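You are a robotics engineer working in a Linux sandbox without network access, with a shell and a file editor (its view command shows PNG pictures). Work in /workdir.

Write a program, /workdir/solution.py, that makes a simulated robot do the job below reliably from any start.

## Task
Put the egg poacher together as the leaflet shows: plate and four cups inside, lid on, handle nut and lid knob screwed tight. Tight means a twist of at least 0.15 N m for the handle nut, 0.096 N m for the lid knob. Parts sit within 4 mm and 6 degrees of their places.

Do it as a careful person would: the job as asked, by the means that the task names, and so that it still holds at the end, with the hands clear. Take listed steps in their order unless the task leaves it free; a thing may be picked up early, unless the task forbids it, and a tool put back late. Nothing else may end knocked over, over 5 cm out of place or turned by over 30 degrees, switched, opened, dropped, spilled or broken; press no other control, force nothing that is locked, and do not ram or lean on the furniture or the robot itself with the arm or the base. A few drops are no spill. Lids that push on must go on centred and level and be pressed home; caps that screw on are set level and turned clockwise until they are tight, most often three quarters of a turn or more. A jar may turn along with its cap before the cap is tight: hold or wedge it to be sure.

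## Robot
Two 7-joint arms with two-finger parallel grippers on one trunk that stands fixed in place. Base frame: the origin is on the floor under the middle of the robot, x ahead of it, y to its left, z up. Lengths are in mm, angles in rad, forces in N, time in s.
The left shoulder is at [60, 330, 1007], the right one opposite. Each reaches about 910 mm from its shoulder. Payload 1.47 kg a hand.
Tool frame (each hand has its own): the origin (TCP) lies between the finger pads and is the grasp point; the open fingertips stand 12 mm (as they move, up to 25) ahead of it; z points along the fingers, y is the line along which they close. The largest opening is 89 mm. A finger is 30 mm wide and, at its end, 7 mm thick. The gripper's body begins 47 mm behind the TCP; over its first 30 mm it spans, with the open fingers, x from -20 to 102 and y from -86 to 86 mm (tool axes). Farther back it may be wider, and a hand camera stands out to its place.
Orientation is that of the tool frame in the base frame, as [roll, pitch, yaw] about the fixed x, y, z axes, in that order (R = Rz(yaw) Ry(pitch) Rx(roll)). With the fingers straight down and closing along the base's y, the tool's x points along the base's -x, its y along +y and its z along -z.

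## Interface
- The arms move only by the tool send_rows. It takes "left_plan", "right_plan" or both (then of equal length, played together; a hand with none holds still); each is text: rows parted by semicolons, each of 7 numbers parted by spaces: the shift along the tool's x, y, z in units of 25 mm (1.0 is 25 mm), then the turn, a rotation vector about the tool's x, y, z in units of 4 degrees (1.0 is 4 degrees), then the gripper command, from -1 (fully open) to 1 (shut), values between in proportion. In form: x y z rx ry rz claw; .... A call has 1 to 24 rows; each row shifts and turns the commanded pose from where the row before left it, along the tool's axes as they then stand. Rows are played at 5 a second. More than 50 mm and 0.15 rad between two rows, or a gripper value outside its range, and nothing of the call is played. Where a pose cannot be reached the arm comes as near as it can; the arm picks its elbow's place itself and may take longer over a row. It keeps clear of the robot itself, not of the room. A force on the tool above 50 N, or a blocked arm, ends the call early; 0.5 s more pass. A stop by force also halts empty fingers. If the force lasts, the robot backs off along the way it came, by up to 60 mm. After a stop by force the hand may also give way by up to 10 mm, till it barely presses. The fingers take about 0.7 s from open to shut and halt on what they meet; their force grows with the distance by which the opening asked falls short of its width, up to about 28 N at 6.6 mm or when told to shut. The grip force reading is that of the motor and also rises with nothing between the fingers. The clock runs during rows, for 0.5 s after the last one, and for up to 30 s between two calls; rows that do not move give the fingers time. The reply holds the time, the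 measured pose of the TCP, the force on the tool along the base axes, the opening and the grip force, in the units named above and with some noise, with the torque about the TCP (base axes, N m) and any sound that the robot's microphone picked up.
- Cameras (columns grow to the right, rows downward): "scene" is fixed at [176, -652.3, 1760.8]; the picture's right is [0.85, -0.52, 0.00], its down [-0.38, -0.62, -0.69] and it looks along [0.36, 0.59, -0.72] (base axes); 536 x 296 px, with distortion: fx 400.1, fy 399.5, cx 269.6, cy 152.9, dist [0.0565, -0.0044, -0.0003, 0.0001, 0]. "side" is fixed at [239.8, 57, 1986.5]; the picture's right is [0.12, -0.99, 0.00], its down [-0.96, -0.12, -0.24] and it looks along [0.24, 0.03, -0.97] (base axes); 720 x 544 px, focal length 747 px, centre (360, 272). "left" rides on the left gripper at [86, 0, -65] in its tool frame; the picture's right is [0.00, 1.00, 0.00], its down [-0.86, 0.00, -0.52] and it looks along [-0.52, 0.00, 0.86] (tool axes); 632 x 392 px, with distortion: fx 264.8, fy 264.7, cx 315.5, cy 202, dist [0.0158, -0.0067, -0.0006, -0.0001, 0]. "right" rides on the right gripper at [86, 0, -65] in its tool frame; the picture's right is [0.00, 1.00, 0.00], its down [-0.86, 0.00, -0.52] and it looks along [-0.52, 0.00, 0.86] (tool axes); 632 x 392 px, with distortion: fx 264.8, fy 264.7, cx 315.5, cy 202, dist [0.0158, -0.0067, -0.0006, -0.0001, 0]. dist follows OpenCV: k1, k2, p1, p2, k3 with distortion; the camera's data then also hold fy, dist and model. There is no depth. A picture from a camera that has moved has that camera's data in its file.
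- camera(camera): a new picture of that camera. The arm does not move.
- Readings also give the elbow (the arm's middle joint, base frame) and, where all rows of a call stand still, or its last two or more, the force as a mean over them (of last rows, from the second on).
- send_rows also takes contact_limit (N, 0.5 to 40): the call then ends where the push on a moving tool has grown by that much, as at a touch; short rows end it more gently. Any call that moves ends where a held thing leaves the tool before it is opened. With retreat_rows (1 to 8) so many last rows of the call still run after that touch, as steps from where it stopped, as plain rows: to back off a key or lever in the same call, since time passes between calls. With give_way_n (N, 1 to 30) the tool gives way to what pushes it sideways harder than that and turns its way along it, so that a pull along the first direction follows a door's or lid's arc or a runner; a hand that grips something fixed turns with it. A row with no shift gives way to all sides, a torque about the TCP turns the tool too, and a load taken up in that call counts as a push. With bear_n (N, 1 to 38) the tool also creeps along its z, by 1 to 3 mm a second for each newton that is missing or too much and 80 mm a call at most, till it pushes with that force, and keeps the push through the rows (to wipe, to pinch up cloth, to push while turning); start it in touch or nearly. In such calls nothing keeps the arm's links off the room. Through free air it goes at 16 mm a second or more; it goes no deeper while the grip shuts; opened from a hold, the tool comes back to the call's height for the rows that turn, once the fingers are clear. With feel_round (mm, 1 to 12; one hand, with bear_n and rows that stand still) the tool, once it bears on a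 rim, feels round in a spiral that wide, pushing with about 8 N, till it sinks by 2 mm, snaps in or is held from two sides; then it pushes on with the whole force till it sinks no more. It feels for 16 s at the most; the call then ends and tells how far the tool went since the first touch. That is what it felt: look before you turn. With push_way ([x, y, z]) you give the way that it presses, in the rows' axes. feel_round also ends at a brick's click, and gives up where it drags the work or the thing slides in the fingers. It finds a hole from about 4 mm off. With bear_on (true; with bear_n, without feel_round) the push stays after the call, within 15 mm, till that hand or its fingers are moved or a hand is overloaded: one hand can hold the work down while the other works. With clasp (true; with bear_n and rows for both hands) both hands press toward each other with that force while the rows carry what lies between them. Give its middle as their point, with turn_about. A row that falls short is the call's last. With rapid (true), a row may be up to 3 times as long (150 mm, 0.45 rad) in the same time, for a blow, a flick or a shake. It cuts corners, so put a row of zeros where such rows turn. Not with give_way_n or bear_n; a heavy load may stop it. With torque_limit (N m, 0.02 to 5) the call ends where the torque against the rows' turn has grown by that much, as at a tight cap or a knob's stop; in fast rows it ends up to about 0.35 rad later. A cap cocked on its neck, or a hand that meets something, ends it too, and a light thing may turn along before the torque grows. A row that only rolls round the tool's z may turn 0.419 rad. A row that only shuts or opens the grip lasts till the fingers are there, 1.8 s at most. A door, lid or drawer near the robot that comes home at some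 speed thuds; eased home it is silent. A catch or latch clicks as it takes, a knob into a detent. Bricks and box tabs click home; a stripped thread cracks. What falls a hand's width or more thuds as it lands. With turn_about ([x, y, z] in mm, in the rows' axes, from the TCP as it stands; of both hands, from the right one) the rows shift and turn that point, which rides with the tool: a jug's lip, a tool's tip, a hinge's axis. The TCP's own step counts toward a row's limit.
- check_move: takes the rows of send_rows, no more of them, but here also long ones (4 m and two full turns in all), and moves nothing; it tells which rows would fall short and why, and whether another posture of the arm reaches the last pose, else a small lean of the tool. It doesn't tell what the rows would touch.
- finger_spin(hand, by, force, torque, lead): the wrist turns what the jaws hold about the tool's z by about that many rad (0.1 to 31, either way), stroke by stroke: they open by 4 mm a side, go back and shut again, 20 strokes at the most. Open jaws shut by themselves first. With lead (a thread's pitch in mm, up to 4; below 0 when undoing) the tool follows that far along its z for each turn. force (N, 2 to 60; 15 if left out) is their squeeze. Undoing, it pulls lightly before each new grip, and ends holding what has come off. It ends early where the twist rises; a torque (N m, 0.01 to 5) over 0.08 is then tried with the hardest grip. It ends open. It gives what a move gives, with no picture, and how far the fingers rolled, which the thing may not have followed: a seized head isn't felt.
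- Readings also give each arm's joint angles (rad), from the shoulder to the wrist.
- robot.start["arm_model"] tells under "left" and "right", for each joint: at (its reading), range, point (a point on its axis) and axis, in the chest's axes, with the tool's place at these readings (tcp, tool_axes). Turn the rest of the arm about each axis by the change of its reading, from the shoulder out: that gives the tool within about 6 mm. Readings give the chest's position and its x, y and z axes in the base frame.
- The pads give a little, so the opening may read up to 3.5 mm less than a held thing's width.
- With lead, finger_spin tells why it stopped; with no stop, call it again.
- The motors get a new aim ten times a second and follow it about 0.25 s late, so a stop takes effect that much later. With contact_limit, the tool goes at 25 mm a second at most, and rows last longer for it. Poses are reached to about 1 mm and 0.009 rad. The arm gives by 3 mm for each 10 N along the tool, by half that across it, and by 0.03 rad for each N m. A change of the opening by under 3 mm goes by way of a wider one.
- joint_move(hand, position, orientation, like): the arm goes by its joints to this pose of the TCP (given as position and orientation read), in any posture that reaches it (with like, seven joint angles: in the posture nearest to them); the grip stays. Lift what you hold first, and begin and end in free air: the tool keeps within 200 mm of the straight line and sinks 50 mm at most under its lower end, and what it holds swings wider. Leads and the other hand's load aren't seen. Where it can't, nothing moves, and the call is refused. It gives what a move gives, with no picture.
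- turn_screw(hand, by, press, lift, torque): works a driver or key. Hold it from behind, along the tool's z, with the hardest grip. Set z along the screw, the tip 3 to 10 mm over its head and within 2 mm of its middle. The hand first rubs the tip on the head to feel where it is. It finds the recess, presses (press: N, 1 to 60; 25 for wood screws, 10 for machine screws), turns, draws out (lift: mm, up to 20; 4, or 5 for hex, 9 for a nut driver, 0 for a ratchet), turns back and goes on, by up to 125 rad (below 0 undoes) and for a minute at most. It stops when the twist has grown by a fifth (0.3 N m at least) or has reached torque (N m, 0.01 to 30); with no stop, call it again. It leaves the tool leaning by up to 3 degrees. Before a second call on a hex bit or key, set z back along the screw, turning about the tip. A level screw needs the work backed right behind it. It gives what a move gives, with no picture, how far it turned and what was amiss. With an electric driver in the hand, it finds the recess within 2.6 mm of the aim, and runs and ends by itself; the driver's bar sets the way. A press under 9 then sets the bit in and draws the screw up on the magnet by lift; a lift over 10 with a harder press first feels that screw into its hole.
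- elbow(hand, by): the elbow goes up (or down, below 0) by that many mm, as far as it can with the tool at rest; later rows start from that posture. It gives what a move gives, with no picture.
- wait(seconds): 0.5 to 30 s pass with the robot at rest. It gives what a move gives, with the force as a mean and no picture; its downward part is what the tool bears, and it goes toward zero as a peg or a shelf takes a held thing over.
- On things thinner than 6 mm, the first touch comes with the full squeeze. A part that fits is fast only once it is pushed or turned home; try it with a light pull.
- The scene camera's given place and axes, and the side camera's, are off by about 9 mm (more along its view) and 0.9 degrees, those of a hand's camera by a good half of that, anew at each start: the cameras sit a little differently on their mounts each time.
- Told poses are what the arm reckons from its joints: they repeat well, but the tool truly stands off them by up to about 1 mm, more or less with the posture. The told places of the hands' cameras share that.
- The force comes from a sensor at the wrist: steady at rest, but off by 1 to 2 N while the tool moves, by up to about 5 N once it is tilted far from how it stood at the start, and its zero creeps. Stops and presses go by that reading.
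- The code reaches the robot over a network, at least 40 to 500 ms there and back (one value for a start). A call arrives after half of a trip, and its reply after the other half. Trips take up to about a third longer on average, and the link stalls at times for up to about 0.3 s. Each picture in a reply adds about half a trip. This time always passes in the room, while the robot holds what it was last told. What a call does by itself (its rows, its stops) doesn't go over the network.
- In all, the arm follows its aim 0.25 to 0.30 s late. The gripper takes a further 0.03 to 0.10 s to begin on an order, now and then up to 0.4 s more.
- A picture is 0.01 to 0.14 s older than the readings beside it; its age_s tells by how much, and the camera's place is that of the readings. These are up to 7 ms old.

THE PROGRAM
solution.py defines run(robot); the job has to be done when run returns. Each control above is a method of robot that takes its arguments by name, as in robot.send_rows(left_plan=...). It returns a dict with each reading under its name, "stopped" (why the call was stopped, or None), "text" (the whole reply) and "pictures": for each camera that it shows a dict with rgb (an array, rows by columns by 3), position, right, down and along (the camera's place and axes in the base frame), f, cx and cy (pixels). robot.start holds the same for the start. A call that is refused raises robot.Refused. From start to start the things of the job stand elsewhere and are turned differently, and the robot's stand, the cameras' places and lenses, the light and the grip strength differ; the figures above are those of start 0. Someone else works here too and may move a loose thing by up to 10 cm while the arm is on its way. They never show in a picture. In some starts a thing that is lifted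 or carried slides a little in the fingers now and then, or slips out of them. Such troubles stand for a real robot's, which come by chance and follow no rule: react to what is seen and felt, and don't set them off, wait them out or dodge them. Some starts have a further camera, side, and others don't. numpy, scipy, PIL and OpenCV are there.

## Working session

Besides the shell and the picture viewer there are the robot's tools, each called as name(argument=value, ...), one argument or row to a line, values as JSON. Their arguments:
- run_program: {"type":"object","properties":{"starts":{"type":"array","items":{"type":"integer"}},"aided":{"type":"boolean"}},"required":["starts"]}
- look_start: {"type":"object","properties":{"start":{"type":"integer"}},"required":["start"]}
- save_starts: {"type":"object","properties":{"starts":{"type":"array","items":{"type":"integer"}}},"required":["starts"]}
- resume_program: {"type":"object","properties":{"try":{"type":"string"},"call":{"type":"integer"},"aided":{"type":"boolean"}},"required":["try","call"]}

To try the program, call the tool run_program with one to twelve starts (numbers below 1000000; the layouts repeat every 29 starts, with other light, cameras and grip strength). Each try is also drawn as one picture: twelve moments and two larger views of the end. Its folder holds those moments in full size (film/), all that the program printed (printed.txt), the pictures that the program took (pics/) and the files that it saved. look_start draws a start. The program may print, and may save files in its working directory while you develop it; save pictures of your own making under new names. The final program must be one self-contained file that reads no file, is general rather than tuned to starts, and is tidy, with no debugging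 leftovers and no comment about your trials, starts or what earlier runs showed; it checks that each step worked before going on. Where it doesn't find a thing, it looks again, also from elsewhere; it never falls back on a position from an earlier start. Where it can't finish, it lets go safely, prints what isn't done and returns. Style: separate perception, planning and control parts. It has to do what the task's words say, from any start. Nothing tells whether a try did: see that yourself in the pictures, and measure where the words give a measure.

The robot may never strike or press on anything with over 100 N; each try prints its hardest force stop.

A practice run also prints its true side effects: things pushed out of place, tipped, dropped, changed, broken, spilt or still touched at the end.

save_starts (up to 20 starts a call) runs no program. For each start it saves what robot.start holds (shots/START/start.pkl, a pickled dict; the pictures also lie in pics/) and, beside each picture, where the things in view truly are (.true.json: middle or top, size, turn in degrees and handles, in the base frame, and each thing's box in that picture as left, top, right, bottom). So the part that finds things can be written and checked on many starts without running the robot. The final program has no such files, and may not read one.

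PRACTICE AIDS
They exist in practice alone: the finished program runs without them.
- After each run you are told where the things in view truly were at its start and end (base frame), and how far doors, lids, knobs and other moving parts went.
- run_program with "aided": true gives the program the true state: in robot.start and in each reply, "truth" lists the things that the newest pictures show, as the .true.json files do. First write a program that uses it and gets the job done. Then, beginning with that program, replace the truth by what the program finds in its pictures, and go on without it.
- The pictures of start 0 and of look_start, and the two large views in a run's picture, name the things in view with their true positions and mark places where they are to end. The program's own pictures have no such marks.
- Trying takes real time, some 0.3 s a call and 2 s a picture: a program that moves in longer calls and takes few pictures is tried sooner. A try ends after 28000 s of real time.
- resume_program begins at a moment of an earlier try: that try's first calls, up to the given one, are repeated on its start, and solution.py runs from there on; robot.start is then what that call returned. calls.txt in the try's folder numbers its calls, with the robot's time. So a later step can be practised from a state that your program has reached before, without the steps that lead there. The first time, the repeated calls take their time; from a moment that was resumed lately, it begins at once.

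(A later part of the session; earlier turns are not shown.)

View /workdir/runs/031_start307/film.png

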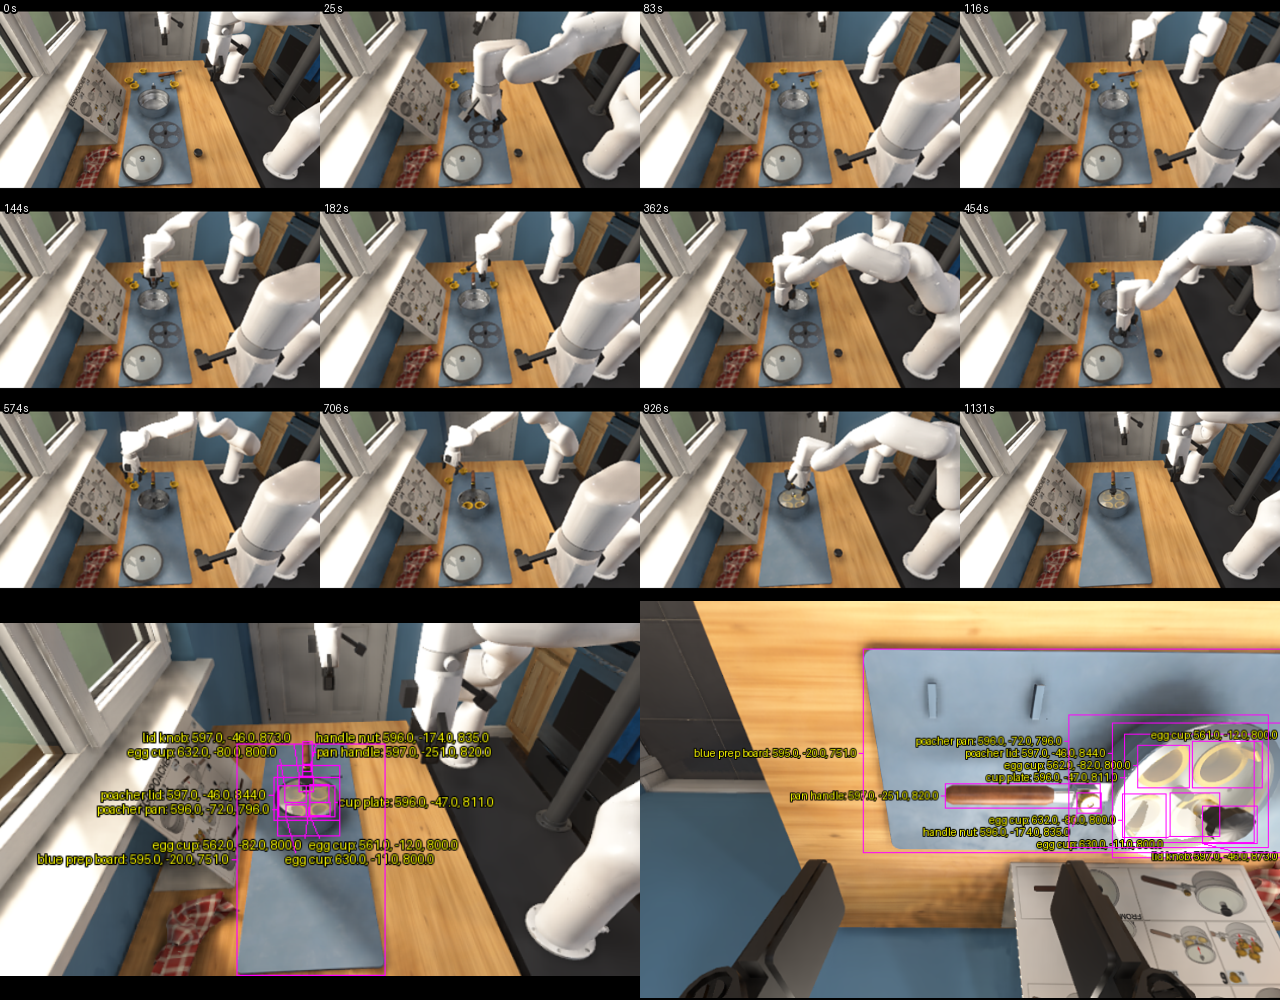

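run_program(
  starts=[312,313,314,315,316,317,318,319,320,321,323,324],
)

```text
start 312: the program ran to its end; ended at 1387 s after 690 calls; force stops 0; side effects: none; picture: runs/032_start312/film.png
truly, at the start (base frame, mm): pan handle middle [411.0, -302.0, 753.0], turned 99.0 degrees; cup plate middle [403.0, 237.0, 758.0], turned 4.0 degrees; egg cup middle [703.0, -170.0, 773.0], turned -70.0 degrees; egg cup middle [787.0, -262.0, 763.0], turned -174.0 degrees; egg cup middle [578.0, -205.0, 773.0], turned -159.0 degrees; egg cup middle [579.0, -424.0, 763.0], turned 8.0 degrees; poacher lid middle [627.0, 266.0, 776.0], turned -84.0 degrees; handle nut middle [430.0, -28.0, 747.0], turned 60.0 degrees; lid knob middle [473.0, 376.0, 765.0], turned 33.0 degrees; poacher pan middle [595.0, -21.0, 796.0], turned -90.0 degrees
truly, at the end (base frame, mm): pan handle middle [591.0, -200.0, 820.0], turned -91.0 degrees; cup plate middle [595.0, 5.0, 811.0], turned -1.0 degrees; egg cup middle [630.0, 39.0, 800.0], turned -45.0 degrees; egg cup middle [630.0, -31.0, 800.0], turned -136.0 degrees; egg cup middle [560.0, -29.0, 800.0], turned 134.0 degrees; egg cup middle [561.0, 40.0, 800.0], turned 45.0 degrees; poacher lid middle [595.0, 5.0, 844.0], turned -138.0 degrees; handle nut middle [593.0, -123.0, 835.0], turned 60.0 degrees; lid knob middle [595.0, 5.0, 873.0], turned -24.0 degrees; poacher pan middle [594.0, -21.0, 796.0], turned -91.0 degrees
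Trying again: the handle is not where it was.
Trying again: the lid knob is not where it was.

start 313: the program ran to its end; ended at 1078 s after 505 calls; force stops 0; side effects: none; picture: runs/032_start313/film.png
truly, at the start (base frame, mm): pan handle middle [457.0, -253.0, 762.0], turned -163.0 degrees; cup plate middle [540.0, 198.0, 761.0], turned -90.0 degrees; egg cup middle [703.0, -170.0, 773.0], turned -70.0 degrees; egg cup middle [792.0, -290.0, 763.0], turned 26.0 degrees; egg cup middle [531.0, -363.0, 773.0], turned -144.0 degrees; egg cup middle [698.0, -360.0, 773.0], turned 41.0 degrees; poacher lid middle [644.0, 413.0, 776.0], turned 174.0 degrees; handle nut middle [772.0, -216.0, 747.0], turned -142.0 degrees; lid knob middle [666.0, 213.0, 765.0], turned 176.0 degrees; poacher pan middle [595.0, -21.0, 796.0], turned -90.0 degrees; blue prep board middle [595.0, 30.0, 751.0], turned -90.0 degrees
truly, at the end (base frame, mm): pan handle middle [592.0, -200.0, 820.0], turned -91.0 degrees; cup plate middle [596.0, 6.0, 811.0], turned -90.0 degrees; egg cup middle [631.0, 40.0, 800.0], turned -44.0 degrees; egg cup middle [561.0, -29.0, 800.0], turned 136.0 degrees; egg cup middle [561.0, 40.0, 800.0], turned 45.0 degrees; egg cup middle [631.0, -29.0, 800.0], turned -136.0 degrees; poacher lid middle [596.0, 5.0, 844.0], turned 116.0 degrees; handle nut middle [593.0, -123.0, 835.0], turned -132.0 degrees; lid knob middle [596.0, 5.0, 873.0], turned 119.0 degrees; poacher pan middle [595.0, -21.0, 796.0], turned -91.0 degrees; blue prep board middle [595.0, 30.0, 751.0], turned -90.0 degrees

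start 314: the program ran to its end; ended at 1120 s after 534 calls; force stops 0; side effects: none; picture: runs/032_start314/film.png
truly, at the start (base frame, mm): pan handle middle [550.0, -207.0, 770.0], turned -90.0 degrees; cup plate middle [590.0, 248.0, 761.0], turned -90.0 degrees; egg cup middle [749.0, 224.0, 773.0], turned -174.0 degrees; egg cup middle [854.0, -209.0, 763.0], turned -157.0 degrees; egg cup middle [637.0, -286.0, 773.0], turned 80.0 degrees; egg cup middle [761.0, -312.0, 773.0], turned -2.0 degrees; poacher lid middle [699.0, 402.0, 776.0], turned -90.0 degrees; handle nut middle [461.0, 149.0, 747.0], turned 41.0 degrees; lid knob middle [458.0, 430.0, 755.0], turned 140.0 degrees; poacher pan middle [645.0, 29.0, 796.0], turned -90.0 degrees; blue prep board middle [645.0, 80.0, 751.0], turned -90.0 degrees
truly, at the end (base frame, mm): pan handle middle [641.0, -150.0, 820.0], turned -91.0 degrees; cup plate middle [644.0, 55.0, 811.0], turned -91.0 degrees; egg cup middle [678.0, 20.0, 800.0], turned -136.0 degrees; egg cup middle [609.0, 21.0, 800.0], turned 135.0 degrees; egg cup middle [610.0, 90.0, 800.0], turned 45.0 degrees; egg cup middle [679.0, 89.0, 800.0], turned -47.0 degrees; poacher lid middle [645.0, 54.0, 844.0], turned -163.0 degrees; handle nut middle [642.0, -73.0, 835.0], turned -13.0 degrees; lid knob middle [645.0, 54.0, 873.0], turned 69.0 degrees; poacher pan middle [643.0, 29.0, 796.0], turned -91.0 degrees; blue prep board middle [645.0, 80.0, 751.0], turned -90.0 degrees

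start 315: the program ran to its end; ended at 1327 s after 625 calls; force stops 0; side effects: none; picture: runs/032_start315/film.png
truly, at the start (base frame, mm): pan handle middle [402.0, -10.0, 752.0], turned -111.0 degrees; cup plate middle [395.0, 243.0, 758.0], turned -176.0 degrees; egg cup middle [800.0, -184.0, 763.0], turned -26.0 degrees; egg cup middle [557.0, -132.0, 773.0], turned -36.0 degrees; egg cup middle [423.0, -216.0, 767.0], turned -86.0 degrees; egg cup middle [709.0, -266.0, 773.0], turned -33.0 degrees; poacher lid middle [428.0, 542.0, 772.0], turned -116.0 degrees; handle nut middle [540.0, -279.0, 757.0], turned -77.0 degrees; lid knob middle [523.0, 344.0, 765.0], turned -104.0 degrees; poacher pan middle [595.0, 79.0, 796.0], turned -90.0 degrees
truly, at the end (base frame, mm): pan handle middle [593.0, -101.0, 820.0], turned -90.0 degrees; cup plate middle [594.0, 104.0, 811.0], turned 180.0 degrees; egg cup middle [561.0, 69.0, 800.0], turned 136.0 degrees; egg cup middle [630.0, 138.0, 800.0], turned -45.0 degrees; egg cup middle [629.0, 70.0, 800.0], turned -135.0 degrees; egg cup middle [560.0, 138.0, 800.0], turned 45.0 degrees; poacher lid middle [594.0, 105.0, 844.0], turned 159.0 degrees; handle nut middle [593.0, -24.0, 835.0], turned -74.0 degrees; lid knob middle [594.0, 105.0, 873.0], turned -158.0 degrees; poacher pan middle [594.0, 78.0, 796.0], turned -90.0 degrees

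start 316: the program ran to its end; ended at 1605 s after 741 calls; force stops 0; side effects: none; picture: runs/032_start316/film.png
truly, at the start (base frame, mm): pan handle middle [486.0, -315.0, 760.0], turned -179.0 degrees; cup plate middle [590.0, 48.0, 761.0], turned -90.0 degrees; egg cup middle [461.0, -227.0, 763.0], turned -17.0 degrees; egg cup middle [830.0, -452.0, 763.0], turned -121.0 degrees; egg cup middle [651.0, -343.0, 773.0], turned -17.0 degrees; egg cup middle [466.0, -439.0, 763.0], turned -111.0 degrees; poacher lid middle [699.0, 202.0, 776.0], turned -90.0 degrees; handle nut middle [742.0, -472.0, 757.0], turned -129.0 degrees; lid knob middle [591.0, 318.0, 756.0], turned -32.0 degrees; poacher pan middle [645.0, -171.0, 796.0], turned -90.0 degrees; blue prep board middle [645.0, -120.0, 751.0], turned -90.0 degrees
truly, at the end (base frame, mm): pan handle middle [642.0, -350.0, 820.0], turned -92.0 degrees; cup plate middle [645.0, -144.0, 811.0], turned -91.0 degrees; egg cup middle [680.0, -179.0, 800.0], turned -137.0 degrees; egg cup middle [611.0, -110.0, 800.0], turned 44.0 degrees; egg cup middle [610.0, -179.0, 800.0], turned 134.0 degrees; egg cup middle [681.0, -110.0, 800.0], turned -46.0 degrees; poacher lid middle [646.0, -144.0, 844.0], turned -117.0 degrees; handle nut middle [644.0, -273.0, 835.0], turned -15.0 degrees; lid knob middle [646.0, -144.0, 873.0], turned 139.0 degrees; poacher pan middle [645.0, -171.0, 796.0], turned -91.0 degrees; blue prep board middle [645.0, -120.0, 751.0], turned -90.0 degrees
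Trying again: the handle nut slipped out of the fingers.
Trying again: the handle nut slipped out of the fingers.
Trying again: the plate slipped out of the fingers.

start 317: the program ran to its end; ended at 1084 s after 493 calls; force stops 0; side effects: none; picture: runs/032_start317/film.png
truly, at the start (base frame, mm): pan handle middle [490.0, -243.0, 761.0], turned 53.0 degrees; cup plate middle [414.0, 247.0, 759.0], turned -97.0 degrees; egg cup middle [798.0, -272.0, 763.0], turned -40.0 degrees; egg cup middle [707.0, -196.0, 773.0], turned 77.0 degrees; egg cup middle [414.0, -75.0, 763.0], turned -50.0 degrees; egg cup middle [631.0, -340.0, 773.0], turned 158.0 degrees; poacher lid middle [649.0, 352.0, 776.0], turned -90.0 degrees; handle nut middle [510.0, -377.0, 757.0], turned -4.0 degrees; lid knob middle [669.0, 208.0, 765.0], turned 38.0 degrees; poacher pan middle [595.0, -21.0, 796.0], turned -90.0 degrees; blue prep board middle [595.0, 30.0, 751.0], turned -90.0 degrees
truly, at the end (base frame, mm): pan handle middle [594.0, -200.0, 820.0], turned -90.0 degrees; cup plate middle [596.0, 5.0, 811.0], turned -90.0 degrees; egg cup middle [630.0, 41.0, 800.0], turned -45.0 degrees; egg cup middle [562.0, -30.0, 800.0], turned 136.0 degrees; egg cup middle [631.0, -29.0, 800.0], turned -135.0 degrees; egg cup middle [561.0, 40.0, 800.0], turned 45.0 degrees; poacher lid middle [596.0, 5.0, 844.0], turned 143.0 degrees; handle nut middle [594.0, -123.0, 835.0], turned 4.0 degrees; lid knob middle [596.0, 5.0, 873.0], turned -98.0 degrees; poacher pan middle [595.0, -21.0, 796.0], turned -90.0 degrees; blue prep board middle [595.0, 30.0, 751.0], turned -90.0 degrees

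start 318: the program ran to its end; ended at 1101 s after 530 calls; force stops 0; side effects: none; picture: runs/032_start318/film.png
truly, at the start (base frame, mm): pan handle middle [410.0, -10.0, 752.0], turned -90.0 degrees; cup plate middle [413.0, 286.0, 759.0], turned -60.0 degrees; egg cup middle [584.0, -425.0, 763.0], turned 29.0 degrees; egg cup middle [483.0, -243.0, 773.0], turned 53.0 degrees; egg cup middle [416.0, -154.0, 763.0], turned -18.0 degrees; egg cup middle [716.0, -308.0, 773.0], turned 148.0 degrees; poacher lid middle [649.0, 352.0, 776.0], turned -90.0 degrees; handle nut middle [458.0, -22.0, 757.0], turned 131.0 degrees; lid knob middle [501.0, 521.0, 755.0], turned 151.0 degrees; poacher pan middle [595.0, -21.0, 796.0], turned -90.0 degrees; blue prep board middle [595.0, 30.0, 751.0], turned -90.0 degrees
truly, at the end (base frame, mm): pan handle middle [592.0, -200.0, 820.0], turned -91.0 degrees; cup plate middle [596.0, 6.0, 811.0], turned -90.0 degrees; egg cup middle [630.0, 40.0, 800.0], turned -44.0 degrees; egg cup middle [561.0, -28.0, 800.0], turned 136.0 degrees; egg cup middle [631.0, -28.0, 800.0], turned -135.0 degrees; egg cup middle [562.0, 42.0, 800.0], turned 45.0 degrees; poacher lid middle [596.0, 7.0, 844.0], turned -144.0 degrees; handle nut middle [593.0, -122.0, 835.0], turned 78.0 degrees; lid knob middle [596.0, 7.0, 873.0], turned -84.0 degrees; poacher pan middle [594.0, -21.0, 796.0], turned -91.0 degrees; blue prep board middle [595.0, 30.0, 751.0], turned -90.0 degrees

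start 319: the program ran to its end; ended at 1267 s after 562 calls; force stops 0; side effects: none; picture: runs/032_start319/film.png
truly, at the start (base frame, mm): pan handle middle [498.0, -232.0, 762.0], turned 178.0 degrees; cup plate middle [590.0, 248.0, 761.0], turned -90.0 degrees; egg cup middle [761.0, -169.0, 773.0], turned -60.0 degrees; egg cup middle [786.0, -263.0, 773.0], turned 149.0 degrees; egg cup middle [590.0, -167.0, 773.0], turned 69.0 degrees; egg cup middle [660.0, -315.0, 773.0], turned 152.0 degrees; poacher lid middle [624.0, 496.0, 776.0], turned -161.0 degrees; handle nut middle [454.0, 43.0, 747.0], turned 160.0 degrees; lid knob middle [454.0, 154.0, 755.0], turned 74.0 degrees; poacher pan middle [645.0, 29.0, 796.0], turned -90.0 degrees; blue prep board middle [645.0, 80.0, 751.0], turned -90.0 degrees
truly, at the end (base frame, mm): pan handle middle [643.0, -149.0, 820.0], turned -91.0 degrees; cup plate middle [645.0, 55.0, 811.0], turned -90.0 degrees; egg cup middle [611.0, 90.0, 800.0], turned 45.0 degrees; egg cup middle [681.0, 90.0, 800.0], turned -43.0 degrees; egg cup middle [610.0, 22.0, 800.0], turned 135.0 degrees; egg cup middle [680.0, 21.0, 800.0], turned -136.0 degrees; poacher lid middle [646.0, 55.0, 844.0], turned 121.0 degrees; handle nut middle [643.0, -72.0, 835.0], turned 101.0 degrees; lid knob middle [646.0, 55.0, 873.0], turned 28.0 degrees; poacher pan middle [644.0, 29.0, 796.0], turned -90.0 degrees; blue prep board middle [645.0, 80.0, 751.0], turned -90.0 degrees

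start 320: the program ran to its end; ended at 1475 s after 697 calls; force stops 0; side effects: none; picture: runs/032_start320/film.png
truly, at the start (base frame, mm): pan handle middle [475.0, -188.0, 752.0], turned 132.0 degrees; cup plate middle [640.0, 298.0, 761.0], turned -90.0 degrees; egg cup middle [803.0, -70.0, 773.0], turned -70.0 degrees; egg cup middle [829.0, -161.0, 773.0], turned 31.0 degrees; egg cup middle [706.0, -117.0, 773.0], turned 83.0 degrees; egg cup middle [720.0, -197.0, 773.0], turned -8.0 degrees; poacher lid middle [749.0, 452.0, 776.0], turned -90.0 degrees; handle nut middle [500.0, 96.0, 747.0], turned 77.0 degrees; lid knob middle [613.0, 507.0, 765.0], turned -151.0 degrees
truly, at the end (base frame, mm): pan handle middle [673.0, -98.0, 820.0], turned -91.0 degrees; cup plate middle [675.0, 107.0, 811.0], turned -91.0 degrees; egg cup middle [641.0, 142.0, 800.0], turned 45.0 degrees; egg cup middle [710.0, 141.0, 800.0], turned -46.0 degrees; egg cup middle [640.0, 73.0, 800.0], turned 134.0 degrees; egg cup middle [709.0, 72.0, 800.0], turned -136.0 degrees; poacher lid middle [675.0, 106.0, 844.0], turned -147.0 degrees; handle nut middle [673.0, -21.0, 835.0], turned 52.0 degrees; lid knob middle [675.0, 106.0, 873.0], turned 149.0 degrees

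start 321: the program ran to its end; ended at 1183 s after 577 calls; force stops 0; side effects: none; picture: runs/032_start321/film.png
truly, at the start (base frame, mm): pan handle middle [500.0, -207.0, 770.0], turned -90.0 degrees; cup plate middle [540.0, 248.0, 761.0], turned -90.0 degrees; egg cup middle [613.0, -302.0, 773.0], turned -21.0 degrees; egg cup middle [734.0, -215.0, 773.0], turned 62.0 degrees; egg cup middle [422.0, -203.0, 763.0], turned -81.0 degrees; egg cup middle [410.0, -50.0, 765.0], turned 120.0 degrees; poacher lid middle [646.0, 467.0, 776.0], turned 8.0 degrees; handle nut middle [425.0, -122.0, 750.0], turned 66.0 degrees; lid knob middle [418.0, 480.0, 755.0], turned -53.0 degrees; poacher pan middle [595.0, 29.0, 796.0], turned -90.0 degrees; blue prep board middle [595.0, 80.0, 751.0], turned -90.0 degrees
truly, at the end (base frame, mm): pan handle middle [590.0, -150.0, 820.0], turned -91.0 degrees; cup plate middle [594.0, 56.0, 811.0], turned -91.0 degrees; egg cup middle [558.0, 22.0, 800.0], turned 134.0 degrees; egg cup middle [560.0, 91.0, 800.0], turned 44.0 degrees; egg cup middle [629.0, 91.0, 800.0], turned -47.0 degrees; egg cup middle [629.0, 21.0, 800.0], turned -136.0 degrees; poacher lid middle [594.0, 54.0, 844.0], turned -57.0 degrees; handle nut middle [591.0, -73.0, 835.0], turned -101.0 degrees; lid knob middle [594.0, 54.0, 873.0], turned -146.0 degrees; poacher pan middle [593.0, 29.0, 796.0], turned -91.0 degrees; blue prep board middle [595.0, 80.0, 751.0], turned -90.0 degrees

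start 323: the program ran to its end; ended at 1160 s after 547 calls; force stops 0; side effects: none; picture: runs/032_start323/film.png
truly, at the start (base frame, mm): pan handle middle [460.0, -271.0, 762.0], turned -12.0 degrees; cup plate middle [405.0, 215.0, 758.0], turned 91.0 degrees; egg cup middle [402.0, -95.0, 763.0], turned -74.0 degrees; egg cup middle [664.0, -322.0, 773.0], turned 171.0 degrees; egg cup middle [651.0, -233.0, 773.0], turned -123.0 degrees; egg cup middle [627.0, -421.0, 763.0], turned -57.0 degrees; poacher lid middle [642.0, 396.0, 776.0], turned -100.0 degrees; handle nut middle [436.0, -200.0, 750.0], turned 178.0 degrees; lid knob middle [473.0, 385.0, 765.0], turned -109.0 degrees; poacher pan middle [595.0, -21.0, 796.0], turned -90.0 degrees; blue prep board middle [595.0, 30.0, 751.0], turned -90.0 degrees
truly, at the end (base frame, mm): pan handle middle [594.0, -200.0, 820.0], turned -91.0 degrees; cup plate middle [595.0, 6.0, 811.0], turned 90.0 degrees; egg cup middle [631.0, -29.0, 800.0], turned -135.0 degrees; egg cup middle [561.0, -29.0, 800.0], turned 135.0 degrees; egg cup middle [630.0, 41.0, 800.0], turned -45.0 degrees; egg cup middle [560.0, 40.0, 800.0], turned 44.0 degrees; poacher lid middle [596.0, 6.0, 844.0], turned -166.0 degrees; handle nut middle [595.0, -123.0, 835.0], turned 33.0 degrees; lid knob middle [596.0, 6.0, 873.0], turned -174.0 degrees; poacher pan middle [595.0, -21.0, 796.0], turned -90.0 degrees; blue prep board middle [595.0, 30.0, 751.0], turned -90.0 degrees

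start 324: the program ran to its end; ended at 1270 s after 634 calls; force stops 0; side effects: none; picture: runs/032_start324/film.png
truly, at the start (base frame, mm): pan handle middle [545.0, -364.0, 769.0], turned -113.0 degrees; cup plate middle [590.0, 148.0, 761.0], turned -90.0 degrees; egg cup middle [753.0, -220.0, 773.0], turned -70.0 degrees; egg cup middle [459.0, -166.0, 763.0], turned 85.0 degrees; egg cup middle [643.0, -338.0, 773.0], turned -13.0 degrees; egg cup middle [848.0, -311.0, 763.0], turned 98.0 degrees; poacher lid middle [699.0, 302.0, 776.0], turned -90.0 degrees; handle nut middle [661.0, -456.0, 750.0], turned 17.0 degrees; lid knob middle [453.0, 258.0, 755.0], turned -164.0 degrees; poacher pan middle [645.0, -71.0, 796.0], turned -90.0 degrees
truly, at the end (base frame, mm): pan handle middle [638.0, -249.0, 820.0], turned -92.0 degrees; cup plate middle [645.0, -44.0, 811.0], turned -92.0 degrees; egg cup middle [680.0, -9.0, 800.0], turned -46.0 degrees; egg cup middle [611.0, -9.0, 800.0], turned 44.0 degrees; egg cup middle [679.0, -79.0, 800.0], turned -136.0 degrees; egg cup middle [609.0, -77.0, 800.0], turned 133.0 degrees; poacher lid middle [646.0, -43.0, 844.0], turned -145.0 degrees; handle nut middle [641.0, -172.0, 835.0], turned -57.0 degrees; lid knob middle [646.0, -43.0, 873.0], turned 111.0 degrees; poacher pan middle [643.0, -70.0, 796.0], turned -91.0 degrees
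Trying again: the cup does not sit right.
```

```bash
cd /workdir && md5sum solution.py dev/final_031.py && python3 -m py_compile solution.py && echo compiled && wc -l solution.py && grep -nE "open\(|pickle|imwrite|truth|np\.load|np\.save" solution.py | head
```

```text
6f48b4bcf88dbfc0e2249cbc62d3ff88  solution.py
6f48b4bcf88dbfc0e2249cbc62d3ff88  dev/final_031.py
compiled
2388 solution.py
```

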